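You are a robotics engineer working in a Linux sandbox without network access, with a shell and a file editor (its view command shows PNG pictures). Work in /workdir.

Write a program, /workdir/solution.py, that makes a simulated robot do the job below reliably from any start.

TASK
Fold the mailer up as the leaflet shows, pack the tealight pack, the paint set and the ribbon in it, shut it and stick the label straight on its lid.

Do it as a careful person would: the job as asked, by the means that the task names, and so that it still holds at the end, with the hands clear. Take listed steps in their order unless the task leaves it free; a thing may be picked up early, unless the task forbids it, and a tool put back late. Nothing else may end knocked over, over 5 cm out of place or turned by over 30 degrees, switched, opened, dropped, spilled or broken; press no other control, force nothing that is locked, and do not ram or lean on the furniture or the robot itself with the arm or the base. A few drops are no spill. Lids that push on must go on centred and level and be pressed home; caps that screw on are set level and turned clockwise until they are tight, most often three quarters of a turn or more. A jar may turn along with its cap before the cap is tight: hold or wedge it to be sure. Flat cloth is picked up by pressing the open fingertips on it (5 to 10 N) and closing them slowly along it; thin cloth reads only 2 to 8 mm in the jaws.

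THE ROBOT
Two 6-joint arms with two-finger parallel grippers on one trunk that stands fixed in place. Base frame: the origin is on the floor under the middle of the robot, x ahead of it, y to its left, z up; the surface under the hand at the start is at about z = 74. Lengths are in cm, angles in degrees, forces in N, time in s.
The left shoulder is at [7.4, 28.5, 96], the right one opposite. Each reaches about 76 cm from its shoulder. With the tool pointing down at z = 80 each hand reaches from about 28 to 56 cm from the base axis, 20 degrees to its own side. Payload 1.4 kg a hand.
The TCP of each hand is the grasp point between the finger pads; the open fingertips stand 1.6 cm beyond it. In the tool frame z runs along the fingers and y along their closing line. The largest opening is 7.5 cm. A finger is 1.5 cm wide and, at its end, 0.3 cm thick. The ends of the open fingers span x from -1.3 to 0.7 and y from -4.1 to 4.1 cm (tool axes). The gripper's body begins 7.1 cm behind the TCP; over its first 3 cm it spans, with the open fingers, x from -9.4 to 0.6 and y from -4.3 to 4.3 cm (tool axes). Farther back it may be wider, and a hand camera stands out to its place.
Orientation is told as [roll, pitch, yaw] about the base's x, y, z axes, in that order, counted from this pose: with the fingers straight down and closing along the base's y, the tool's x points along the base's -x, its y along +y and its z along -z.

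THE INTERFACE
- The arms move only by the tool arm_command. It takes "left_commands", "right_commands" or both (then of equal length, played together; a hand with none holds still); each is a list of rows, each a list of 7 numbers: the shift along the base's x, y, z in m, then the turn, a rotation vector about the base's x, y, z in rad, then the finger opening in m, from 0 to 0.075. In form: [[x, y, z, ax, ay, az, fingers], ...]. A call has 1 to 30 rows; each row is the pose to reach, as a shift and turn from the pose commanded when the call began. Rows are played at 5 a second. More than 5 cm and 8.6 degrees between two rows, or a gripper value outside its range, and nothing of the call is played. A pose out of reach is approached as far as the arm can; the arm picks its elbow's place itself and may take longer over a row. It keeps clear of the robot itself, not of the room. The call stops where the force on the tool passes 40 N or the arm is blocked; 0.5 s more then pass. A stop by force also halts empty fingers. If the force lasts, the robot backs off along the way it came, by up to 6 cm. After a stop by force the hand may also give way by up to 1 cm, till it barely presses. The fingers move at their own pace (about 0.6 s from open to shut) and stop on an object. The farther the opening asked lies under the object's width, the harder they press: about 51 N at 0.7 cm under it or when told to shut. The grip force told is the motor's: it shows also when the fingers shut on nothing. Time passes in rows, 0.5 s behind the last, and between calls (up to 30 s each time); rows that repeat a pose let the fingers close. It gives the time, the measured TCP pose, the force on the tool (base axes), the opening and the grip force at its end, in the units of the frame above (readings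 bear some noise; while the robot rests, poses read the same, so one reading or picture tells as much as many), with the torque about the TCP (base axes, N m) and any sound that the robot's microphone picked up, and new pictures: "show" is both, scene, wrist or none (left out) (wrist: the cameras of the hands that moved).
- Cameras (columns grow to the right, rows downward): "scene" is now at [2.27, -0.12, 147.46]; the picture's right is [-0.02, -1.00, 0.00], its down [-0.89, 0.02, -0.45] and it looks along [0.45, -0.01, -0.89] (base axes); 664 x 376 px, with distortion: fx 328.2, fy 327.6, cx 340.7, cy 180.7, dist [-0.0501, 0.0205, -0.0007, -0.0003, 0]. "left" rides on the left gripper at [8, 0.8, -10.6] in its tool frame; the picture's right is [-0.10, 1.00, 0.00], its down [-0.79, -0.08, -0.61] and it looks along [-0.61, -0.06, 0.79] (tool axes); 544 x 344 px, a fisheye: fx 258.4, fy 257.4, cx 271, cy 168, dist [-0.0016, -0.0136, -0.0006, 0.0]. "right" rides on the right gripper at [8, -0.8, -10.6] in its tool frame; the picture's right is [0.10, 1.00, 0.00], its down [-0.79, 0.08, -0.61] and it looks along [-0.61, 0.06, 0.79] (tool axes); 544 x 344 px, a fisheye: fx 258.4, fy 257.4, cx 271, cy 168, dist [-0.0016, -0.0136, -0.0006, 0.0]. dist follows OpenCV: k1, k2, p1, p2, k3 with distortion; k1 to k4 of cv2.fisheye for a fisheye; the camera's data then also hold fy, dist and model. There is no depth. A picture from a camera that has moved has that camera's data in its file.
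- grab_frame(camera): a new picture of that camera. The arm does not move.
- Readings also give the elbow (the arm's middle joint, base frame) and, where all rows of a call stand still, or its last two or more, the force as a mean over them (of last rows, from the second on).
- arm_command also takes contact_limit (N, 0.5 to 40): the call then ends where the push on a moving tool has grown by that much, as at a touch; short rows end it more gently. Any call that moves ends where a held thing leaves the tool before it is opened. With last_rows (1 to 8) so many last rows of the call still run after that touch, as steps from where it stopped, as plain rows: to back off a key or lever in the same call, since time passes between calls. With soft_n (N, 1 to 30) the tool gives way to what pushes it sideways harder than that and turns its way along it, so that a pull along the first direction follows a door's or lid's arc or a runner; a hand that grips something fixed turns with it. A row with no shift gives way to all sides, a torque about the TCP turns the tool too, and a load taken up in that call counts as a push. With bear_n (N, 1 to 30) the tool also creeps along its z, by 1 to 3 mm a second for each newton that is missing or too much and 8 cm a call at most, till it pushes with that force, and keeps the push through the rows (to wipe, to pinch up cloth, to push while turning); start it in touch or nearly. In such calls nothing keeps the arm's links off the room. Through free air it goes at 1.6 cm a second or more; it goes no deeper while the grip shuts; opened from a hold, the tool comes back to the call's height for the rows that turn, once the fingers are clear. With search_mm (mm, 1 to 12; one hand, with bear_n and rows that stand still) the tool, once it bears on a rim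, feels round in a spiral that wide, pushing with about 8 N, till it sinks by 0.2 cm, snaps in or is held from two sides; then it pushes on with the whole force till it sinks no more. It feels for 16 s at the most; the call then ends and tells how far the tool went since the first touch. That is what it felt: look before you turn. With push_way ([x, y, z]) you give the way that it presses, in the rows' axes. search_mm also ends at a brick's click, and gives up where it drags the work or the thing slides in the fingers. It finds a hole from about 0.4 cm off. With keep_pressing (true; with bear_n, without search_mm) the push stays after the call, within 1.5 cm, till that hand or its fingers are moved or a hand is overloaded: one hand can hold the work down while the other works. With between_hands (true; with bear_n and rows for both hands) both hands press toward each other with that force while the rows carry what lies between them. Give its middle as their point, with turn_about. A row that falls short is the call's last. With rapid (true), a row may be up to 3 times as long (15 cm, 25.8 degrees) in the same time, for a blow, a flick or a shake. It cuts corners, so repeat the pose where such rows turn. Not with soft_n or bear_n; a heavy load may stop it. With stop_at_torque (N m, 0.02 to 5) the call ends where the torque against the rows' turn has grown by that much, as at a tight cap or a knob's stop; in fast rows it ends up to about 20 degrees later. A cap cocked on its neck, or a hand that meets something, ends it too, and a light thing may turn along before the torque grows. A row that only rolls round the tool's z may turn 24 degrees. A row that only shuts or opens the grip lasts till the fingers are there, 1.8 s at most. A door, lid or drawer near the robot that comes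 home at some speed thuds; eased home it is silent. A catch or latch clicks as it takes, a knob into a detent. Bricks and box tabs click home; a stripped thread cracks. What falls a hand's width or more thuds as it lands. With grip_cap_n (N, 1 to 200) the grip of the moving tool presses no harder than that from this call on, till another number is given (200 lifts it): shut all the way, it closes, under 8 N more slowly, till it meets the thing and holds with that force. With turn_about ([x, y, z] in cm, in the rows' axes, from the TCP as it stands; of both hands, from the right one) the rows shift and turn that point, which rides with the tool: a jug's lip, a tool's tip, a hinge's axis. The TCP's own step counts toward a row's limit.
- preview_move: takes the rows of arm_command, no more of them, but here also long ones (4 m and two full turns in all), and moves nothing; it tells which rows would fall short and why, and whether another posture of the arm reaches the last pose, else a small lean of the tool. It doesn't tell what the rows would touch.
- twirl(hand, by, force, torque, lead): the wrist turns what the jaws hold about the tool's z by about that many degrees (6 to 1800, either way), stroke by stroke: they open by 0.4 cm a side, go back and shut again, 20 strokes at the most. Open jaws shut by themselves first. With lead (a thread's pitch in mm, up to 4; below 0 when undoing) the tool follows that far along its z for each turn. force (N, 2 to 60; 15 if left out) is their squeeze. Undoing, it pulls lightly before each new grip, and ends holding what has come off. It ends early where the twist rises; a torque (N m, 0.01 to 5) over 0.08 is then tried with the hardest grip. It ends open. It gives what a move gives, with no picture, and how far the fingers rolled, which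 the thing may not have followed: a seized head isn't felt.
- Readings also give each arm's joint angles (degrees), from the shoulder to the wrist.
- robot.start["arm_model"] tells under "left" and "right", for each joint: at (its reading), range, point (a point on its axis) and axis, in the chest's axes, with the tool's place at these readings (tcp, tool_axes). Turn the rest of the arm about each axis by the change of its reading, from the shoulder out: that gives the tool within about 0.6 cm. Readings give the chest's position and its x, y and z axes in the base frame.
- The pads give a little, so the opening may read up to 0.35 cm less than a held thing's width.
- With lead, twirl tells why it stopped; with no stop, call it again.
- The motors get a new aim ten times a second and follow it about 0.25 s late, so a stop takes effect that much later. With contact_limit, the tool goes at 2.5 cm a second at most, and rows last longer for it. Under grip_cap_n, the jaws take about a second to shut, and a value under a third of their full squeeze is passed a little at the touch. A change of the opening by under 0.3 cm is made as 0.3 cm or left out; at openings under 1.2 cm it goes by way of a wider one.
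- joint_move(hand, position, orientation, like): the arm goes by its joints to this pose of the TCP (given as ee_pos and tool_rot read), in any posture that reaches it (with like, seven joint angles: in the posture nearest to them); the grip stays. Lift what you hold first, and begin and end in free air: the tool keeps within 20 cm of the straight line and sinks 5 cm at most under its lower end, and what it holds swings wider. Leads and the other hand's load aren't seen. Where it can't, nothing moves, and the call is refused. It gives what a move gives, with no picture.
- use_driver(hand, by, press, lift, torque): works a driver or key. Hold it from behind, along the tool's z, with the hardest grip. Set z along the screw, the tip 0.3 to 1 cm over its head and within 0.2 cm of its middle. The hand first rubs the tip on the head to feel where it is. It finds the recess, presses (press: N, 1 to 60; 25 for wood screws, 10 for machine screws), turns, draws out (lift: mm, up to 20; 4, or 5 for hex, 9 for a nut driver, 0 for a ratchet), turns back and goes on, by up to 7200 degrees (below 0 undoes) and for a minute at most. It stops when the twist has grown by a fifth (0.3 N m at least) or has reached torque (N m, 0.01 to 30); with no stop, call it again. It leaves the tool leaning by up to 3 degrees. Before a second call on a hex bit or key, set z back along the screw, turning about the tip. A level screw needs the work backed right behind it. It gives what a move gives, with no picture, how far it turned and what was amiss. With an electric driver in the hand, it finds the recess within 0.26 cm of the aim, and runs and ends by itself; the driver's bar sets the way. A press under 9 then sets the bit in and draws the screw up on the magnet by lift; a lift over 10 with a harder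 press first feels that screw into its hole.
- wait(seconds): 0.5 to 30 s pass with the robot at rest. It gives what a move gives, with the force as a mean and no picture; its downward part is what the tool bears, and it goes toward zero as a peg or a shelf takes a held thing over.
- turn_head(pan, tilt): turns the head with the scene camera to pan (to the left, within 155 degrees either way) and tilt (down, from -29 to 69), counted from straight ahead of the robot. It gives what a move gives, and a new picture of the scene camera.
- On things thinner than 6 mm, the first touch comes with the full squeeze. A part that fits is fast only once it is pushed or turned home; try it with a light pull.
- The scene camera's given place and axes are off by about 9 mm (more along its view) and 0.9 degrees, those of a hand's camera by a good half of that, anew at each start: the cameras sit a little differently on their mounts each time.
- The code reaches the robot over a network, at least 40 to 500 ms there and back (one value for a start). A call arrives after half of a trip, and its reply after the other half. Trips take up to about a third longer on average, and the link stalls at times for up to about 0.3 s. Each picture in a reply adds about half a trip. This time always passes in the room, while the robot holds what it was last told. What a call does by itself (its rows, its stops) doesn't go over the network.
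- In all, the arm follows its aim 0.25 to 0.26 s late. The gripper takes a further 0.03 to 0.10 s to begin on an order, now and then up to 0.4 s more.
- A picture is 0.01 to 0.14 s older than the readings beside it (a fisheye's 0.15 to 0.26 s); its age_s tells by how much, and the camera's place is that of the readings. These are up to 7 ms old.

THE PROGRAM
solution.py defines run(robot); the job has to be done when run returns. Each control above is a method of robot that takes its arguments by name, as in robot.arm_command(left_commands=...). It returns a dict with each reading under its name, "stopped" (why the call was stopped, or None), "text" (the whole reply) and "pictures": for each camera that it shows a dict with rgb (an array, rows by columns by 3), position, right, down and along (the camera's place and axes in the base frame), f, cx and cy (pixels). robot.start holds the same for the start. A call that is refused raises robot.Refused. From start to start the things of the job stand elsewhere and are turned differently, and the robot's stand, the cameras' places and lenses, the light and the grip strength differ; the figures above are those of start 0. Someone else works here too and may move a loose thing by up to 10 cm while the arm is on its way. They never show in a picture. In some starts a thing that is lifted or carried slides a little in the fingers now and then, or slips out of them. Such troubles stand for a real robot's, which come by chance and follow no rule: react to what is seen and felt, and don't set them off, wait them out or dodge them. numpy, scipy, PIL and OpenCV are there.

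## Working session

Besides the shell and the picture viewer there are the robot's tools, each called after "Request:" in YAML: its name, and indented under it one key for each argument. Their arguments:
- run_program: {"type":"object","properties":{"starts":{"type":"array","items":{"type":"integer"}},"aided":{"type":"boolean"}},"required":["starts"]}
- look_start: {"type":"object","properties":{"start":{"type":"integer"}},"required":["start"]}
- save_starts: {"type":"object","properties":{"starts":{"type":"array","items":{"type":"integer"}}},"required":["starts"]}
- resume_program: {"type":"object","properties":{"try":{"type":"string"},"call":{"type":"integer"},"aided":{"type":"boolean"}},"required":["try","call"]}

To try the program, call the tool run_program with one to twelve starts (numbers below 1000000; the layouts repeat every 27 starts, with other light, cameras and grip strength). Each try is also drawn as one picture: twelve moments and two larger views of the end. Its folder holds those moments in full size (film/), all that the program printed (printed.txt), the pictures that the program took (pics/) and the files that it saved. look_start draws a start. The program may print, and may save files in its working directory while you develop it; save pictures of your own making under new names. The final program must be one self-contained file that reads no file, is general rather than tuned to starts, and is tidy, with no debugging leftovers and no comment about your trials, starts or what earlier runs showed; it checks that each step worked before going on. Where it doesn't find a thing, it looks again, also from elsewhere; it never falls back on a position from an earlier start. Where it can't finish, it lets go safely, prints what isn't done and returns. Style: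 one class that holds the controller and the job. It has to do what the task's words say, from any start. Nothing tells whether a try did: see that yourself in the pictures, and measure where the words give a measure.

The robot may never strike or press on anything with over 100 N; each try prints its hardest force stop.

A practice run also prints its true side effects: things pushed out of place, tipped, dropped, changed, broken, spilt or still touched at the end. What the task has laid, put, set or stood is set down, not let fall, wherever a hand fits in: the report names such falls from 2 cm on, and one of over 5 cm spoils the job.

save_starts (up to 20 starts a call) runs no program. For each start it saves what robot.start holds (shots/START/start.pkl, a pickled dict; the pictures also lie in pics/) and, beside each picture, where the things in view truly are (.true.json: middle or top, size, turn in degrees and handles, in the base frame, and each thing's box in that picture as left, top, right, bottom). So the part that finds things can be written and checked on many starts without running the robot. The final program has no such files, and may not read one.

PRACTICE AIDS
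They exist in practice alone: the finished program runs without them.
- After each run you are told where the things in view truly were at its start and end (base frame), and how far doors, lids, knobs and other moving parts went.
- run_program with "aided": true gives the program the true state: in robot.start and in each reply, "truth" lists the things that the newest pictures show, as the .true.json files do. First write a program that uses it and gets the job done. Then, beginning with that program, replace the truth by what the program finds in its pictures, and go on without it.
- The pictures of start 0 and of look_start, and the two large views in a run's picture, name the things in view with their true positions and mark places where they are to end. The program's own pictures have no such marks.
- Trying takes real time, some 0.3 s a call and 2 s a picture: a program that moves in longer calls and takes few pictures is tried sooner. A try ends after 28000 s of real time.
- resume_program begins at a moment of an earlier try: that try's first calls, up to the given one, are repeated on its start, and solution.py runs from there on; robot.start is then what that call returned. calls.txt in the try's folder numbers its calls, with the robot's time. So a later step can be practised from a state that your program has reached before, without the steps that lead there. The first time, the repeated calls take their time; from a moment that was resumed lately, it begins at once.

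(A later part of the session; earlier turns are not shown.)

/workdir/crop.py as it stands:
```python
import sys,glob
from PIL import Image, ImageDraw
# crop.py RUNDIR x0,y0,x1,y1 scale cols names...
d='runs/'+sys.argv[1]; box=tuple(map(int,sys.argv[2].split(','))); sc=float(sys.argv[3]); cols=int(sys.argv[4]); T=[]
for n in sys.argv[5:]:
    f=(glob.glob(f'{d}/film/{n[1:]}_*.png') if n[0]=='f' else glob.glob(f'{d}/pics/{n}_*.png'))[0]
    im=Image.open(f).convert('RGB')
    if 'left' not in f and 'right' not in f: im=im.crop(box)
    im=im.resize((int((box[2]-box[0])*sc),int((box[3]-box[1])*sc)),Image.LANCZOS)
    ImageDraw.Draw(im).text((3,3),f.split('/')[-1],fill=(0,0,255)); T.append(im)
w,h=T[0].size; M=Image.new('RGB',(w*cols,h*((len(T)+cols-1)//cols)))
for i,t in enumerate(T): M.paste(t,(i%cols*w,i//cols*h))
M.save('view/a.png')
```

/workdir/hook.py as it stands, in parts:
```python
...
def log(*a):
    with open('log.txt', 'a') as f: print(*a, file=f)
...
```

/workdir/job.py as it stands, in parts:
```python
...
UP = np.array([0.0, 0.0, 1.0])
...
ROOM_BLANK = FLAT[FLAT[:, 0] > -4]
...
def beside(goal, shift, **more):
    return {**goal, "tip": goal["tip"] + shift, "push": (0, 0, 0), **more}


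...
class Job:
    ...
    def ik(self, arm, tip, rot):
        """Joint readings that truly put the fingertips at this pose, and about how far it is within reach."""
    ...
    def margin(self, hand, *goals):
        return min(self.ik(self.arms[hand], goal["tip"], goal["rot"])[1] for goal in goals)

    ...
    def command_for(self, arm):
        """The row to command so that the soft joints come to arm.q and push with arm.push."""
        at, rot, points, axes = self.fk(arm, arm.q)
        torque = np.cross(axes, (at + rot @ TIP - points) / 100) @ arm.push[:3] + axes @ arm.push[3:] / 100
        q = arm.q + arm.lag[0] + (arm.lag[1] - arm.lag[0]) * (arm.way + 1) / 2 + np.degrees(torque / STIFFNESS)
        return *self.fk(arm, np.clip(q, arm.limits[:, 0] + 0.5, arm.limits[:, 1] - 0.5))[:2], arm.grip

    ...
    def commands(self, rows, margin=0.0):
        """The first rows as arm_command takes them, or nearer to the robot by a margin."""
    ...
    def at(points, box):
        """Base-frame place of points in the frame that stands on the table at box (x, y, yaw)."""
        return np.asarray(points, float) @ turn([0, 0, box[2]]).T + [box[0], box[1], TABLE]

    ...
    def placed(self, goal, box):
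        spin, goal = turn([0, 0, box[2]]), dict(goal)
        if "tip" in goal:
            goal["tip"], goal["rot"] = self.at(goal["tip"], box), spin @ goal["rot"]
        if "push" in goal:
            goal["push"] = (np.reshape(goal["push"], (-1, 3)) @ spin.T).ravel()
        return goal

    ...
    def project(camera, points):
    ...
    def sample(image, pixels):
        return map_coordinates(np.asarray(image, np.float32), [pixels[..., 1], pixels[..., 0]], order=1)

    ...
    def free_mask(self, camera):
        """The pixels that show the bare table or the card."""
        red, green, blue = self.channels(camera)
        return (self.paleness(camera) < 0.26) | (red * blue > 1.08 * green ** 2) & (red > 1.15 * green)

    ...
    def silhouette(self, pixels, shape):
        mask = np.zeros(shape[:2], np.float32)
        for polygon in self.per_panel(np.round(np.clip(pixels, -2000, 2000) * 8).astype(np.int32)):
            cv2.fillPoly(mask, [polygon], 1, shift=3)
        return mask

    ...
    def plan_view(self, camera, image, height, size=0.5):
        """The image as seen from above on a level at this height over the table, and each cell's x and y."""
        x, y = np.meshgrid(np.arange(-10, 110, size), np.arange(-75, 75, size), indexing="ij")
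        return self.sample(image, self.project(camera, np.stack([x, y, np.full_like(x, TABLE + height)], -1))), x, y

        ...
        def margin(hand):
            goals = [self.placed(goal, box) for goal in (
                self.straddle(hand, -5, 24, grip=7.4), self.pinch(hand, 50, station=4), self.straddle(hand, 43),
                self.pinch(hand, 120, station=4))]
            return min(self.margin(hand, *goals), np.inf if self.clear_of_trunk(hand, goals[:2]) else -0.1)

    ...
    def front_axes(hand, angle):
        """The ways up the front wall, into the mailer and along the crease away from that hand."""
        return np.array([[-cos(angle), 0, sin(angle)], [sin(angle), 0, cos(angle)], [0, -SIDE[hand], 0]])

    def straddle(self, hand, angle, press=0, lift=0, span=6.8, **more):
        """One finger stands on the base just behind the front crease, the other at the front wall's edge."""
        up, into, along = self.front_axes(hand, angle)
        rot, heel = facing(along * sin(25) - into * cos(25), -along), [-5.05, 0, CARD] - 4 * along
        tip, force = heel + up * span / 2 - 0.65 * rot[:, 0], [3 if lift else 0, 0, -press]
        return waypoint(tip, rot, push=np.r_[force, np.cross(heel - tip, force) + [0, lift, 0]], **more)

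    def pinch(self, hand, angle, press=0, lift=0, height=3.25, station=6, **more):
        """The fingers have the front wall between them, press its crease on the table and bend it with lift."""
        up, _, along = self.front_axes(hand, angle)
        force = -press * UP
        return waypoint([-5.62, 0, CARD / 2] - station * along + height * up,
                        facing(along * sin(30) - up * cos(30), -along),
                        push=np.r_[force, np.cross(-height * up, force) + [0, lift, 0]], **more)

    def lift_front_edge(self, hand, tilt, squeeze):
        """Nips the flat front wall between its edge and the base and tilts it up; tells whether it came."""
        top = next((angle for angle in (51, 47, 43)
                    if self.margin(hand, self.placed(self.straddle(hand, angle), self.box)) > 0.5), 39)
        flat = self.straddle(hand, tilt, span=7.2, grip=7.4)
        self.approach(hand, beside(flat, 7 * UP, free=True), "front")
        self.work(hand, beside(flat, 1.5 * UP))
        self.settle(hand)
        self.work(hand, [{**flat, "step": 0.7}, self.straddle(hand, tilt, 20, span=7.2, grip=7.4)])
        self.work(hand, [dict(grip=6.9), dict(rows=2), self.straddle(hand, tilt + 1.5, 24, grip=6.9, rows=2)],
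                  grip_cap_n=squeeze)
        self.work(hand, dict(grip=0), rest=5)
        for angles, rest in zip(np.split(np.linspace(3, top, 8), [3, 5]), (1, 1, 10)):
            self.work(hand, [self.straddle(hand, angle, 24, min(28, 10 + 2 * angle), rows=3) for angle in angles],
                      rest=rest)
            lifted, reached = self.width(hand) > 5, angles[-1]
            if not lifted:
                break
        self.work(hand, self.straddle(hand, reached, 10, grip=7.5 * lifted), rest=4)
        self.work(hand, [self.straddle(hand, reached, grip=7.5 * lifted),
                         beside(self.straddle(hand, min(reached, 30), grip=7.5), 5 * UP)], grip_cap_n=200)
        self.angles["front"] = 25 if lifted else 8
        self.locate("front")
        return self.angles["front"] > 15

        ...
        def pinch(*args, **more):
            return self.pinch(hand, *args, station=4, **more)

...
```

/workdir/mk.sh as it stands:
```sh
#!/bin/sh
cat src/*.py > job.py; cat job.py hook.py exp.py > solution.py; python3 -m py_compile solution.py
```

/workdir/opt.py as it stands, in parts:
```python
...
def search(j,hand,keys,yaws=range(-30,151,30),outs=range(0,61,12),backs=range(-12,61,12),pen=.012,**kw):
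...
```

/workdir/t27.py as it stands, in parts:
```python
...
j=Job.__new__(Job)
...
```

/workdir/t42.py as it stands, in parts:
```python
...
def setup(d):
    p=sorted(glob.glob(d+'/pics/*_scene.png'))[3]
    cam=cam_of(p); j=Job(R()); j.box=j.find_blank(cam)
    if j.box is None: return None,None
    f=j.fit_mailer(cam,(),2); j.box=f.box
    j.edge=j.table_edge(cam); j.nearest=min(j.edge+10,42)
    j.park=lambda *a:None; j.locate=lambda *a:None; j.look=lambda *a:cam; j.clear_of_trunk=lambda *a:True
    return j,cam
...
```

```bash
cd /workdir; awk '/^\[17[3-9]\]/,0' runs/140_start178/log.txt | sed 's/lift_front_edge//' | grep -v "slide_blank\|choose_place" | cut -c1-170 | awk 'NR<=18 || NR>26' | head -70
```

```text
[174] fold_front:1152   | d[0.1,-0.0,0] L[2.1,27.8,17.1]F[1,0,1]g0.0/42
    fit 2 moved [-0.    0.04  0.02] err [-0.06  0.07 -0.12] {'front': 0} 291 1
    place [38.   -2.    8.84]
[185] fold_front:1149   | d[0.1,-0.1,0] L[2.3,28.0,17.2]F[1,0,0]g0.0/38 R[-6.6,-27.4,17.1]F[2,-1,0]g0.0/41 PV1:left : row 1, 2 (row 1:  the robot's body
[187] :1054   | d[0.1,-0.1,0] R[-8.7,-3.5,7.2]F[-1,0,0]g7.5/0
    fit 2 moved [0.01 0.03 0.04] err [-0.05  0.09 -0.07] {'front': -1} 224 0
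[190] :1055   | d[0.0,-0.1,0] R[-8.8,-3.5,1.6]F[1,0,0]g7.5/0
[198] :1057   | d[0.0,-0.1,0] R[-9.3,-4.0,0.2]F[5,-1,22]g7.4/0
[200] :1058   | d[-0.1,-0.1,0] R[-9.4,-4.1,0.0]F[-2,-2,24]g7.1/0
[202] :1060   | d[-0.1,-0.1,0] R[-9.2,-4.1,0.1]F[-2,-1,24]g6.5/14
[204] :1062  F=17 | d[-0.1,-0.1,0] R[-8.3,-3.9,1.2]F[-4,-1,23]g6.5/11
[206] :1062  F=8 | d[0.0,-0.1,0] R[-7.6,-3.8,1.5]F[-3,-1,22]g5.1/0
[208] :1062   | d[-0.1,-0.1,0] R[-5.5,-3.8,0.4]F[-2,-1,18]g0.0/0
[210] :1067   | d[-0.1,-0.1,0] R[-5.8,-3.7,0.8]F[1,0,6]g0.0/0
[212] :1068   | d[-0.1,-0.1,0] R[-8.0,-3.4,7.1]F[2,0,0]g7.5/0
    fit 2 moved [-0.13 -0.03  0.04] err [-0.07  0.06 -0.03] {'front': 7} 223 1
[215] fold_front:1152   | d[0.1,-0.1,0] R[-6.3,-27.3,16.8]F[0,0,-1]g0.0/40
TROUBLE ['fold_front:1156'] RuntimeError("the front wall's edge can't be lifted")
    place [38. -1.  0.]
    fit 2 moved [-0.01  0.    0.02] err [-0.09  0.04 -0.11] {'front': 8} 292 1
    place [38.   -2.    8.86]
[248] fold_front:1149   | d[0.1,-0.0,0] L[2.5,28.1,17.3]F[1,0,0]g0.0/43 R[-6.4,-27.5,17.0]F[1,0,0]g0.0/42 PV1:left : row 1, 2 (row 1:  the robot's body
[250] :1054   | d[0.1,-0.0,0] R[-8.8,-3.3,7.4]F[0,0,1]g7.4/0
    fit 2 moved [0.   0.02 0.02] err [-0.08  0.06 -0.09] {'front': 7} 214 1
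[253] :1055   | d[0.1,-0.1,0] R[-8.9,-3.4,1.8]F[-1,0,1]g7.4/0
[259] :1057   | d[0.1,-0.1,0] R[-9.0,-3.8,0.3]F[5,-2,22]g7.4/0
[261] :1058   | d[0.1,-0.1,0] R[-9.2,-3.9,0.1]F[4,0,23]g7.0/0
[263] :1060   | d[-0.1,-0.1,0] R[-9.3,-3.9,-0.0]F[2,-1,24]g6.5/8
[265] :1062  F=26 | d[-0.0,-0.1,0] R[-8.4,-3.7,1.2]F[-4,-1,24]g6.3/10
[267] :1062  F=37 | d[-0.0,-0.1,0] R[-8.2,-3.6,1.7]F[-5,0,23]g6.0/8
[269] :1062  F=54 | d[-0.0,-0.1,0] R[-7.4,-3.4,2.4]F[-5,-2,24]g5.8/11
[271] :1067  F=27 | d[-0.0,-0.1,0] R[-8.0,-3.4,3.2]F[0,1,11]g7.4/0
[273] :1068   | d[-0.0,-0.1,0] R[-7.5,-3.3,7.1]F[1,0,0]g7.5/0
    fit 2 moved [-0.02  0.01  0.13] err [-0.01  0.06  0.04] {'front': 26} 215 0
[279] bend_front:1099  F=18 | d[0.3,0.0,-0] R[-7.0,-3.9,3.6]F[-1,0,1]g5.3/0 PV3:right : row 15, 16, 17 (row 15:  the robot's body
[281] bend_front:1101  F=21 | d[0.1,-0.1,-1] R[-8.9,-4.5,2.0]F[0,-1,0]g0.0/40
[283] release_front:1136   | d[-0.1,0.0,-1] R[-7.7,-3.9,3.0]F[0,0,0]g3.2/0
[285] release_front:1137   | d[-0.1,0.0,-1] R[-9.2,-4.0,12.3]F[0,0,-2]g3.2/0
[287] fold_front:1152   | d[-0.1,0.0,-1] R[-6.6,-27.3,17.1]F[0,0,0]g0.0/42
    fit 2 moved [-0.13  0.07 -0.83] err [-0.03  0.03 -0.23] {'front': 21} 288 0
    place [38.   -2.    8.17]
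    fit 2 moved [ 0.4  -0.36 -0.01] err [-0.01  0.05 -0.28] {} 236 0
    fit 2 moved [ 0.38 -0.24  0.03] err [-0.03  0.02 -0.25] {} 232 0
[314] fold_front:1149   | d[0.0,-0.1,0] L[1.3,28.1,17.2]F[0,0,0]g0.0/37 R[-6.5,-27.5,17.1]F[1,-1,0]g0.0/40
[322] bend_front:1099  F=19 | d[0.2,-0.2,0] L[-6.8,3.3,3.8]F[0,1,1]g5.4/0 PV4:left : row 16, 17 (row 16:  the robot's body left hand out of reach, approached as far as th
[324] bend_front:1101  F=21 | d[0.2,-0.2,0] L[-8.3,4.1,2.6]F[1,0,0]g0.0/42
[326] release_front:1136   | d[0.1,-0.2,0] L[-7.8,3.7,3.2]F[0,0,0]g3.2/0
[328] release_front:1137   | d[0.1,-0.2,0] L[-8.8,3.7,13.2]F[0,1,-1]g3.2/0
[330] fold_front:1152   | d[0.1,-0.2,0] L[1.6,28.1,17.5]F[0,1,-1]g0.0/42
    fit 2 moved [ 0.11 -0.05  0.26] err [-0.03  0.1   0.06] {'front': 21} 283 0
    place [38.   -2.    8.46]
[341] fold_front:1149   | d[0.0,-0.1,-0] L[1.6,28.2,17.7]F[2,0,1]g0.0/40 R[-6.7,-27.4,17.1]F[1,0,0]g0.0/40 PV1:left : row 1, 2 (row 1:  the robot's body
[344] bend_front:1099   | d[0.0,-0.1,-0] R[-8.5,-4.0,2.3]F[0,0,1]g5.4/0 PV1:right : row 18, 19, 20 (row 18:  the robot's body
[346] bend_front:1101  F=46 | d[0.9,0.2,-1] R[-7.7,-3.7,3.2]F[-1,0,3]g0.3/16
[348] bend_front:1104  F=117 | d[0.8,0.2,-1] R[-3.0,-3.7,3.9]F[0,0,9]g0.3/14
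[350] bend_front:1105  F=88 | d[0.7,0.2,-0] R[-5.0,-3.6,4.4]F[0,-1,1]g0.3/14
    fit 2 moved [ 0.65  0.35 -0.1 ] err [-0.09  0.14 -0.03] {} 234 0
[353] bend_front:1108   | d[-0.0,-0.1,0] tilt2 R[-5.6,-3.9,4.9]F[-1,-1,-1]g0.3/14
[355] bend_front:1108  F=86 B=2 | d[0.3,0.2,1] tilt2 R[-5.3,-3.7,5.0]F[2,1,-1]g0.3/14
[363] bend_front:1108  F=89 B=0 | d[-0.0,-0.2,0] R[-5.7,-4.2,4.3]F[-1,0,7]g0.3/14
[366] bend_front:1109  F=64 | d[-0.2,-0.4,-1] R[-7.7,-4.2,4.0]F[0,0,3]g0.3/15
[368] release_front:1136  F=62 | d[-0.2,-0.4,-1] R[-7.5,-4.2,4.0]F[-1,0,1]g3.2/0
[370] release_front:1137   | d[-0.2,-0.4,-1] R[-9.4,-4.1,12.3]F[0,0,0]g3.2/0
[372] fold_front:1152   | d[-0.2,-0.4,-1] R[-3.6,-27.9,16.9]F[0,0,1]g0.0/42
    fit 2 moved [-0.31 -0.3  -0.98] err [-0.14  0.07 -0.03] {'front': 63} 250 0
== rfe call 373 t=530 cpu=14 [37.62 -1.47 -0.83] F=62
```

```bash
cd /workdir; cat > exp.py <<'EOF'
UNTIL='front'
def extra(j):
    out={}
    xs=np.arange(43,34.2,-0.3)
    for hand in ('right',):
      arm=j.arms[hand]
      def under(sl): return beside(j.pinch(hand,sl,height=3.5,station=4,grip=5.4),-0.8*j.front_axes(hand,sl)[1])
      for name,g in (('press',j.straddle(hand,-5,24,grip=7.4)),('lift',j.straddle(hand,10,24,20,grip=0)),('under',under(52)),('pinch',j.pinch(hand,52,2,20,3.5,station=4))):
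        log(hand,name)
        for yaw in (-30,-15,0,15):
            line=[]
            for y in range(-15,13,3):
                G=[j.placed(g,[x,y,yaw]) for x in xs]
                poses=[j.command_for(SimpleNamespace(**{**vars(arm),'q':j.ik(arm,a['tip'],a['rot'])[0],'push':a['push'],'grip':a['grip']})) for a in G]
                t=j.robot.preview_move(**j.commands({hand:poses},0.6))['text']
                m=re.search(r'fall short: row (\d+)(.*)',t)
                mg=j.margin(hand,*[j.placed(a,[38,y,yaw]) for a in (j.straddle(hand,-5),j.pinch(hand,50,station=4),j.straddle(hand,43),j.pinch(hand,120,station=4))])
                line.append('%4.1f%s/%-2d'%(xs[int(m[1])-1],'b' if 'body' in m[2] else 'r',mg) if m else ' ok  /%-2d'%mg)
                if m and 'body' in m[2]: last=t
            log('yaw %3d'%yaw,*line)
    log(last)
EOF
./mk.sh
```

```text
(no output)
```

Request:
run_program:
  starts: [196]
  aided: true

```text
start 196: the program ran to its end; ended at 71 s after 138 calls; force stops 0; side effects: none; picture: runs/141_start196/film.png
truly, at the start (base frame, cm): mailer middle [33.3, -5.3, 74.1], turned -104.0 degrees; tealight pack middle [56.0, -35.9, 75.9], turned 107.0 degrees; mailer inside top [33.7, -5.4, 74.3], turned -104.0 degrees; paint set middle [47.3, -38.0, 75.9], turned 100.0 degrees; ribbon middle [38.6, -40.1, 75.8], turned 104.0 degrees; label middle [39.5, 31.0, 81.5], turned -90.0 degrees; mailer front wall middle [24.8, -3.3, 74.1], turned to 0.0 degrees (shut 90.0, open 0.0); mailer right inner wall middle [28.6, -24.7, 74.1], turned to 0.0 degrees (shut 90.0, open 0.0); mailer left front ear middle [27.7, 8.4, 74.1], turned to -0.0 degrees (shut 90.0, open 0.0); mailer right wall top middle [29.4,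 -21.4, 74.1], turned to 0.0 degrees (shut 90.0, open 0.0); mailer right back ear middle [38.9, -19.0, 74.1], turned to 0.0 degrees (shut 90.0, open 0.0); mailer right outer wall middle [30.3, -18.0, 74.1], turned to -0.0 degrees (shut 90.0, open 0.0); mailer left outer wall middle [36.4, 7.3, 74.1], turned to -0.0 degrees (shut 90.0, open 0.0); mailer right lid wing middle [47.7, -20.2, 74.1], turned to 0.0 degrees (shut 90.0, open 0.0); mailer left wall top middle [37.2, 10.7, 74.1], turned to 0.0 degrees (shut 90.0, open 0.0); mailer right front ear middle [22.1, -15.0, 74.1], turned to -0.0 degrees (shut 90.0, open 0.0)
truly, at the end (base frame, cm): mailer middle [33.3, -5.3, 74.1], turned -104.0 degrees; tealight pack middle [56.0, -35.9, 75.9], turned 107.0 degrees; mailer inside top [33.7, -5.4, 74.3], turned -104.0 degrees; paint set middle [47.3, -38.0, 75.9], turned 100.0 degrees; ribbon middle [38.6, -40.1, 75.8], turned 104.0 degrees; label middle [39.5, 31.0, 81.5], turned -90.0 degrees; label feeder middle [44.5, 31.0, 77.7], turned -90.0 degrees; mailer right inner wall middle [28.6, -24.7, 74.1], turned to 0.0 degrees (shut 90.0, open 0.0); project board middle [47.3, -38.0, 74.4], turned 104.0 degrees; mailer right wall top middle [29.4, -21.4, 74.1], turned to 0.0 degrees (shut 90.0, open 0.0); mailer right outer wall middle [30.3, -18.0, 74.1], turned to -0.0 degrees (shut 90.0, open 0.0); mailer right back ear middle [38.9, -19.0, 74.1], turned to 0.0 degrees (shut 90.0, open 0.0); mailer right front ear middle [22.1, -15.0, 74.1], turned to -0.0 degrees (shut 90.0, open 0.0); mailer right lid wing middle [47.7, -20.2, 74.1], turned to 0.0 degrees (shut 90.0, open 0.0); mailer left inner wall middle [38.0, 14.0, 74.1], turned to 0.0 degrees (shut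 90.0, open 0.0); yellow t-shirt middle [56.7, -62.9, 77.4], its own corners (two of the hem, then the upper outer ends) [[66.4, -59.7, 74.3], [57.1, -59.4, 74.1], [49.8, -55.7, 74.4], [60.1, -72.5, 74.1]], the middle of its top edge [47.2, -67.0, 75.1], 23% lying open
truly, parts that move: mailer front wall turns from 90 (shut) to 0 (open) degrees: 0 at the start, 0 to 0 on the way, 0 at the end; mailer right inner wall turns from 90 (shut) to 0 (open) degrees: 0 at the start, 0 to 0 on the way, 0 at the end; mailer left front ear turns from 90 (shut) to 0 (open) degrees: -0 at the start, -0 to -0 on the way, -0 at the end; mailer right wall top turns from 90 (shut) to 0 (open) degrees: 0 at the start, 0 to 0 on the way, 0 at the end; mailer right back ear turns from 90 (shut) to 0 (open) degrees: 0 at the start, 0 to 0 on the way, 0 at the end; mailer right outer wall turns from 90 (shut) to 0 (open) degrees: -0 at the start, -0 to -0 on the way, -0 at the end; mailer left outer wall turns from 90 (shut) to 0 (open) degrees: -0 at the start, -0 to -0 on the way, -0 at the end; mailer right lid wing turns from 90 (shut) to 0 (open) degrees: 0 at the start, 0 to 0 on the way, 0 at the end
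```

```bash
cd /workdir; echo "y:      -15 .. 12"; tail -24 runs/141_start196/log.txt | cut -c1-420
```

```text
y:      -15 .. 12
[35] survey:963   | d[1.3,-1.8,-2] R[7.7,-11.4,6.6]F[1,0,0]g7.5/0
[38] survey:963   | d[1.3,-1.8,-2] R[7.3,-11.4,10.5]F[2,0,-1]g7.5/0
[41] survey:963   | d[1.3,-1.8,-2] R[8.7,-9.7,6.1]F[-2,0,-1]g7.5/0
[44] survey:963   | d[1.3,-1.8,-2] R[3.7,1.1,8.9]F[1,-1,0]g7.5/0
[47] survey:963   | d[1.3,-1.8,-2] R[-7.0,-1.1,9.6]F[0,0,1]g7.5/0
[50] survey:963   | d[1.3,-1.8,-2] R[2.0,5.3,10.8]F[-1,-2,0]g7.5/0
[53] survey:963   | d[1.3,-1.8,-2] R[-1.4,2.8,8.3]F[2,0,0]g7.5/0
[56] survey:965   | d[1.3,-1.8,-2] R[5.9,-38.2,22.2]F[-1,1,-1]g7.5/0
    fit 2 moved [ 0.03 -0.03 -0.98] err [-1.27  1.77  0.91] {} 289 0
    fit 2 moved [ 0.02 -0.03 -0.99] err [-1.28  1.77  0.9 ] {} 286 1
calibrated True [ 32.73  -5.3  -13.64] gauge [ 0.57 -0.   -0.25]
== front call 58 t=60 cpu=7 [ 32.73  -5.3  -13.64] 
right press
yaw -30 39.7b/2  38.8b/4  38.5b/6  38.2b/7  37.9b/9  37.9b/10 37.6b/10 37.6b/10 37.3b/10 37.3b/9 
yaw -15 40.3b/0  40.0b/1  39.4b/2  38.8b/4  38.2b/5  37.6b/7  36.7b/9  34.9b/8  34.3b/7   ok  /5 
yaw   0 38.5b/-1 38.5b/0  38.2b/0  38.2b/2  37.9b/3  37.6b/4  37.3b/4  37.0b/4  36.7b/3  34.3b/1 
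yaw  15 37.0b/0  37.3b/0  37.3b/0  37.3b/0  37.6b/0  37.3b/0  37.3b/0  37.3b/-2 37.0b/-3 36.7b/-3
right lift
yaw -30 34.9b/2  35.2b/4  35.2b/6  35.2b/7  35.2b/9  34.6b/10 34.6b/10 34.3b/10 34.3b/10  ok  /9 
yaw -15  ok  /0   ok  /1   ok  /2  34.3b/4  34.3b/5  34.3b/7   ok  /9   ok  /8   ok  /7   ok  /5 
yaw   0  ok  /-1  ok  /0   ok  /0   ok  /2   ok  /3   ok  /4   ok  /4   ok  /4   ok  /3   ok  /1 
yaw  15  ok  /0   ok  /0   ok  /0   ok  /0   ok  /0   ok  /0   ok  /0   ok  /-2  ok  /-3  ok  /-3
right under
FAILED ['run:1975', 'extra:1998', 'command_for:233'] ValueError('matmul: Input operand 1 has a mismatch in its core dimension 0, with gufunc signature (n?,k),(k,m?)->(n?,m?) (size 0 is different from 3)')
```

```bash
cd /workdir; cat > exp.py <<'EOF'
UNTIL='front'
def extra(j):
    xs=np.arange(43,34.2,-0.3)
    for hand in ('right',):
      arm=j.arms[hand]
      def under(sl,h,k): return beside(j.pinch(hand,sl,height=h,station=4,grip=5.4),-0.8*k*j.front_axes(hand,sl)[1])
      for name,g in (('press20',j.straddle(hand,-5,20,grip=7.4)),('under50',under(50,7.3,1.4)),('under56',under(56,7.3,1.4)),('in50',under(50,3.5,1)),('pinch',j.pinch(hand,50,2,20,3.5,station=4))):
        log(hand,name)
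        for yaw in (-30,-15,0,15):
            line=[]
            for y in range(-15,13,3):
                G=[j.placed(g,[x,y,yaw]) for x in xs]
                poses=[j.command_for(SimpleNamespace(**{**vars(arm),'q':j.ik(arm,a['tip'],a['rot'])[0],'push':np.r_[a['push'],0,0,0][:6],'grip':a['grip']})) for a in G]
                t=j.robot.preview_move(**j.commands({hand:poses},0.6))['text']
                m=re.search(r'fall short: row (\d+)(.*)',t)
                line.append('%4.1f%s'%(xs[int(m[1])-1],'b' if 'body' in m[2] else 'r') if m else ' ok  ')
                if m and 'body' in m[2]: last=t
            log('yaw %3d'%yaw,*line)
    log(last)
EOF
./mk.sh
```

```text
(no output)
```

Request:
run_program:
  starts: [196]
  aided: true

```text
start 196: the program ran to its end; ended at 79 s after 258 calls; force stops 0; side effects: none; picture: runs/142_start196/film.png
truly, at the start (base frame, cm): mailer middle [33.3, -5.3, 74.1], turned -104.0 degrees; tealight pack middle [56.0, -35.9, 75.9], turned 107.0 degrees; mailer inside top [33.7, -5.4, 74.3], turned -104.0 degrees; paint set middle [47.3, -38.0, 75.9], turned 100.0 degrees; ribbon middle [38.6, -40.1, 75.8], turned 104.0 degrees; label middle [39.5, 31.0, 81.5], turned -90.0 degrees; mailer front wall middle [24.8, -3.3, 74.1], turned to 0.0 degrees (shut 90.0, open 0.0); mailer right inner wall middle [28.6, -24.7, 74.1], turned to 0.0 degrees (shut 90.0, open 0.0); mailer left front ear middle [27.7, 8.4, 74.1], turned to -0.0 degrees (shut 90.0, open 0.0); mailer right wall top middle [29.4, -21.4, 74.1], turned to 0.0 degrees (shut 90.0, open 0.0); mailer right back ear middle [38.9, -19.0, 74.1], turned to 0.0 degrees (shut 90.0, open 0.0); mailer right outer wall middle [30.3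, -18.0, 74.1], turned to -0.0 degrees (shut 90.0, open 0.0); mailer left outer wall middle [36.4, 7.3, 74.1], turned to -0.0 degrees (shut 90.0, open 0.0); mailer right lid wing middle [47.7, -20.2, 74.1], turned to 0.0 degrees (shut 90.0, open 0.0); mailer left wall top middle [37.2, 10.7, 74.1], turned to 0.0 degrees (shut 90.0, open 0.0); mailer right front ear middle [22.1, -15.0, 74.1], turned to -0.0 degrees (shut 90.0, open 0.0)
truly, at the end (base frame, cm): mailer middle [33.3, -5.3, 74.1], turned -104.0 degrees; tealight pack middle [56.0, -35.9, 75.9], turned 107.0 degrees; mailer inside top [33.7, -5.4, 74.3], turned -104.0 degrees; paint set middle [47.3, -38.0, 75.9], turned 100.0 degrees; ribbon middle [38.6, -40.1, 75.8], turned 104.0 degrees; label middle [39.5, 31.0, 81.5], turned -90.0 degrees; label feeder middle [44.5, 31.0, 77.7], turned -90.0 degrees; mailer right inner wall middle [28.6, -24.7, 74.1], turned to 0.0 degrees (shut 90.0, open 0.0); project board middle [47.3, -38.0, 74.4], turned 104.0 degrees; mailer right wall top middle [29.4, -21.4, 74.1], turned to 0.0 degrees (shut 90.0, open 0.0); mailer right outer wall middle [30.3, -18.0, 74.1], turned to -0.0 degrees (shut 90.0, open 0.0); mailer right back ear middle [38.9, -19.0, 74.1], turned to 0.0 degrees (shut 90.0, open 0.0); mailer right front ear middle [22.1, -15.0, 74.1], turned to -0.0 degrees (shut 90.0, open 0.0); mailer right lid wing middle [47.7, -20.2, 74.1], turned to 0.0 degrees (shut 90.0, open 0.0); mailer left inner wall middle [38.0, 14.0, 74.1], turned to 0.0 degrees (shut 90.0, open 0.0); yellow t-shirt middle [56.7, -62.9, 77.4], its own corners (two of the hem, then the upper outer ends) [[66.4, -59.7, 74.3], [57.1, -59.4, 74.1], [49.8, -55.7, 74.4], [60.1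, -72.5, 74.1]], the middle of its top edge [47.2, -67.0, 75.1], 23% lying open
truly, parts that move: mailer front wall turns from 90 (shut) to 0 (open) degrees: 0 at the start, 0 to 0 on the way, 0 at the end; mailer right inner wall turns from 90 (shut) to 0 (open) degrees: 0 at the start, 0 to 0 on the way, 0 at the end; mailer left front ear turns from 90 (shut) to 0 (open) degrees: -0 at the start, -0 to -0 on the way, -0 at the end; mailer right wall top turns from 90 (shut) to 0 (open) degrees: 0 at the start, 0 to 0 on the way, 0 at the end; mailer right back ear turns from 90 (shut) to 0 (open) degrees: 0 at the start, 0 to 0 on the way, 0 at the end; mailer right outer wall turns from 90 (shut) to 0 (open) degrees: -0 at the start, -0 to -0 on the way, -0 at the end; mailer left outer wall turns from 90 (shut) to 0 (open) degrees: -0 at the start, -0 to -0 on the way, -0 at the end; mailer right lid wing turns from 90 (shut) to 0 (open) degrees: 0 at the start, 0 to 0 on the way, 0 at the end
```

```bash
cd /workdir; echo "y:      -15   -12    -9    -6    -3     0     3     6     9    12"; awk '/== front/,0' runs/142_start196/log.txt | cut -c1-420
```

```text
y:      -15   -12    -9    -6    -3     0     3     6     9    12
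== front call 58 t=60 cpu=6 [ 32.71  -5.3  -13.65] 
right press20
yaw -30 38.5b 37.9b 37.6b 37.3b 37.0b 37.0b 36.7b 36.7b 36.7b 36.4b
yaw -15 38.8b 38.5b 38.2b 37.9b 37.3b 37.0b 36.4b 35.8b 35.2b  ok  
yaw   0 37.0b 37.0b 37.0b 37.0b 37.0b 36.7b 36.4b 36.4b 36.1b 36.1b
yaw  15 36.1b 36.1b 36.4b 36.4b 36.4b 36.4b 36.4b 36.1b 36.1b 36.1b
right under50
yaw -30 40.3b 40.6b 40.6b 40.6b 40.3b 40.3b 40.3b 40.3b 40.0b 40.0b
yaw -15 38.8b 39.4b 39.7b 39.7b 39.7b 39.7b 39.7b 39.7b 39.7b 39.7b
yaw   0  ok   34.3b 40.0b 40.0b 40.0b 40.0b 40.3b 40.3b 40.3b 40.3b
yaw  15  ok    ok    ok   38.8b 39.1b 39.1b 39.1b 39.1b 39.4b 39.4b
right under56
yaw -30 38.5b 38.8b 38.8b 38.8b 38.5b 38.5b 38.5b 38.2b 38.2b 38.2b
yaw -15 38.2b 38.5b 38.5b 38.5b 38.5b 38.5b 38.5b 38.5b 38.5b 38.5b
yaw   0  ok   38.8b 38.8b 38.8b 38.8b 38.8b 38.8b 38.8b 38.8b 38.5b
yaw  15 37.6b 37.6b 37.9b 37.9b 37.9b 37.9b 37.9b 37.9b 37.9b 37.9b
right in50
yaw -30 37.9b 38.2b 38.2b 38.2b 38.2b 38.2b 38.2b 38.2b 38.5b 38.5b
yaw -15 37.6b 38.2b 37.9b 37.9b 37.9b 37.9b 37.6b 37.6b 37.6b 37.3b
yaw   0 36.1r 34.9b 37.3b 37.3b 37.3b 37.6b 37.6b 37.6b 37.6b 37.6b
yaw  15  ok    ok    ok   36.1b 36.4b 36.4b 36.4b 36.4b 36.7b 36.7b
right pinch
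yaw -30 37.9b 37.9b 37.9b 37.9b 37.9b 37.9b 38.2b 38.2b 38.2b 38.2b
yaw -15 36.7b 37.9b 37.6b 37.6b 37.6b 37.6b 37.3b 37.3b 37.3b 37.3b
yaw   0 34.6b  ok   37.6b 37.6b 37.6b 37.6b 37.6b 37.6b 37.6b 37.6b
yaw  15  ok    ok   36.7b 36.7b 36.7b 36.7b 36.7b 36.7b 36.7b 36.7b
right hand would fall short: row 22, 23, 24, 25, 26, 27, 28, 29, 30 (row 22: the arm would meet the robot's body; short by 0.6 cm and 0.0 degrees; no clear posture reaches the last pose from here)
```

```bash
cd /workdir; : > exp.py; ./mk.sh; cat > t47.py <<'EOF'
from t42 import *
T=[]
for d in ('139_start196','139_start197','139_start203','130_start178','136_start208','136_start187','139_start220'):
    j,cam=setup('runs/'+d)
    rims = j.project(cam, j.at(j.rims(j.angles, 100 * UP), j.box))
    free, x, y = j.plan_view(cam, j.free_mask(cam) + j.silhouette(rims, cam.rgb.shape), 0)
    free = cv2.morphologyEx(np.uint8((free > 0.5) | (x < j.edge + 1.5)), cv2.MORPH_CLOSE, np.ones((3, 3)))
    room = (cv2.distanceTransform(free, cv2.DIST_L2, 5) - cv2.distanceTransform(1 - free, cv2.DIST_L2, 5)) / 2
    print(d,j.box.round(1))
    for X in (38,39,40):
        print(X,*['%4.1f'%j.sample(room,(j.at(np.c_[ROOM_BLANK,np.zeros(len(ROOM_BLANK))],[X,Y,j.box[2]])[:,1::-1]-[y[0,0],x[0,0]])*2).min() for Y in range(-9,10,3)])
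    c=j.project(cam,np.array([66,0,74.])).astype(int); T.append(cv2.resize(cam.rgb[max(c[1]-40,0):c[1]+30,c[0]-100:c[0]+100],(400,140)))
T.append(T[0]*0)
cv2.imwrite('view/a.png',np.vstack([np.hstack(T[i:i+2]) for i in range(0,8,2)])[...,::-1])
EOF
python t47.py
```

```text
139_start196 [ 32.   -3.5 -13. ]
38 -1.0 -0.8 -0.8 -0.8 -0.8 -1.1 -2.9
39 -1.8 -1.8 -1.8 -1.8 -1.8 -1.8 -3.0
40 -2.8 -2.8 -2.8 -2.5 -2.7 -2.8 -3.0
139_start197 [31.  -5.2  2. ]
38  1.0  1.7  1.1  0.6 -0.2 -0.9 -1.3
39  0.2  0.7 -0.2 -0.9 -1.3 -1.8 -2.3
40 -0.3 -0.8 -1.3 -1.8 -2.3 -2.8 -2.8
139_start203 [ 32.9  12.  -10.1]
38 -4.7 -4.0 -4.5 -4.0 -2.9 -0.8  1.8
39 -4.7 -4.1 -4.6 -3.9 -2.7 -0.5  0.8
40 -4.9 -4.1 -4.7 -4.0 -2.6 -0.5 -0.7
130_start178 [33.6 -2.1 11.3]
38 -0.9 -1.4 -0.3 -0.8 -1.2 -1.8 -2.3
39 -0.3 -0.8 -1.3 -1.8 -2.2 -2.7 -2.8
40 -1.3 -1.8 -2.3 -2.7 -2.9 -2.6 -2.4
136_start208 [ 30.6 -11.8  19.8]
38 -2.0 -1.5 -1.0 -1.0  0.1  0.6 -1.2
39 -2.3 -2.5 -2.0 -1.9 -1.0 -0.6 -0.8
40 -2.8 -3.1 -3.0 -2.8 -2.0 -1.5 -1.0
136_start187 [ 30.9   7.4 -11.2]
38 -4.3 -4.0 -3.7 -3.0 -3.6 -3.5 -3.7
39 -4.2 -4.2 -4.1 -3.1 -3.4 -3.5 -3.5
40 -4.3 -4.0 -4.3 -3.5 -3.4 -3.4 -3.0
139_start220 [35.1  3.5  0.4]
38 -4.0 -2.4 -0.2  2.1  2.9  3.7  1.9
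39 -4.0 -2.5 -0.4  1.1  1.9  2.7  1.2
40 -3.9 -2.4 -1.2 -0.1  0.9  1.8  1.1
```

View /workdir/view/a.png

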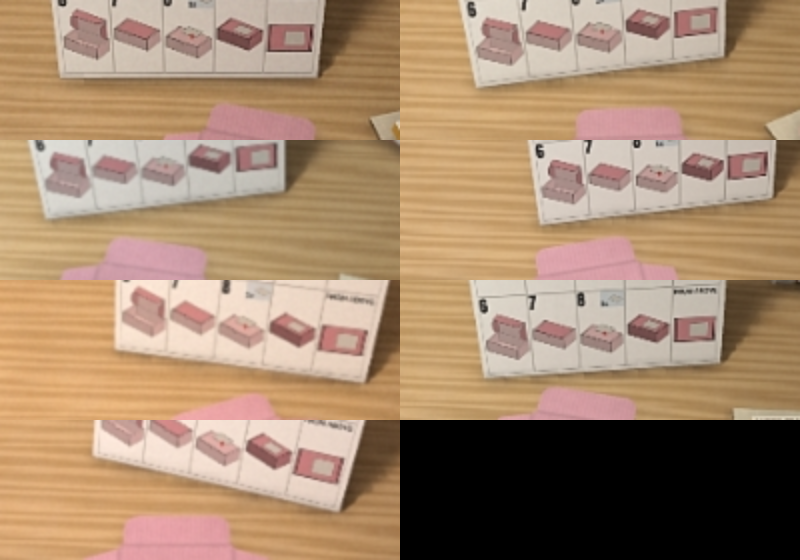

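```bash
cd /workdir; python - <<'EOF'
import glob,os
for d in ('136_start187','136_start208'):
    ps=sorted(glob.glob(f'runs/{d}/pics/*.png'),key=lambda p:int(os.path.basename(p).split('_')[0]))
    print(' '.join(os.path.basename(p)[:-4].replace('_scene','') for p in ps[20:56]))
EOF
grep -h "slide_blank\|place" runs/140_start196/log.txt | sed -n 3,14p | cut -c1-120
```

```text
064_right 067 068 071 072 073 078 079 083 088 091 094 097 100 103 109 112 117 120 123 126 131 138 159 162 171 190 193 202 221 231 242 251 254 263 268
065_right 069 070 073 074 075 080 081 084 089 092 095 098 104 107 112 115 118 123 130 156 167 181 188 191 205 210 215 216 217 222 247 248 261 266 278
[67] choose_place:845   | d[-0.0,-0.0,0] L[-13.9,45.1,21.8]F[-1,0,0]g7.5/0 R[5.9,-36.5,22.1]F[1,0,0]g7.5/0
    place [ 38.    -5.5  -13.67]
[71] slide_blank:1001   | d[0.0,-0.0,0] R[1.0,0.5,8.5]F[0,1,-1]g7.5/0
[74] slide_blank:1002   | d[-0.0,-0.0,-0] R[0.4,-0.3,0.6]F[-3,-2,13]g7.5/0
[76] slide_blank:1009   | d[1.5,0.4,-0] R[2.7,0.4,0.7]F[-6,-2,12]g7.5/0
[79] slide_blank:1009   | d[2.6,0.1,0] R[5.1,0.5,0.7]F[-4,1,8]g7.5/0
[82] slide_blank:1009   | d[1.5,-0.5,0] R[4.9,-0.4,0.7]F[-3,1,7]g7.5/0
[85] slide_blank:1012   | d[-0.2,0.1,-0] R[0.9,0.3,8.7]F[0,0,-1]g7.5/0
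[87] slide_blank:1013   | d[-0.2,0.1,-0] R[3.2,-28.2,17.3]F[0,0,0]g0.0/42
[131] choose_place:845   | d[0.0,0.0,0] L[-17.7,44.2,21.8]F[-2,-1,0]g7.5/0 R[1.4,-37.6,21.7]F[-1,1,0]g7.5/0
    place [ 38.    -5.   -13.39]
[177] choose_place:845   | d[0.0,0.0,0] L[-17.3,44.6,22.2]F[-1,-1,-1]g7.5/0 R[2.5,-37.0,21.7]F[-1,0,0]g7.5/0
```

```bash
cd /workdir; python crop.py 136_start187 170,0,500,260 1.2 3 067 112 131 162 202 254
```

```text
(no output)
```

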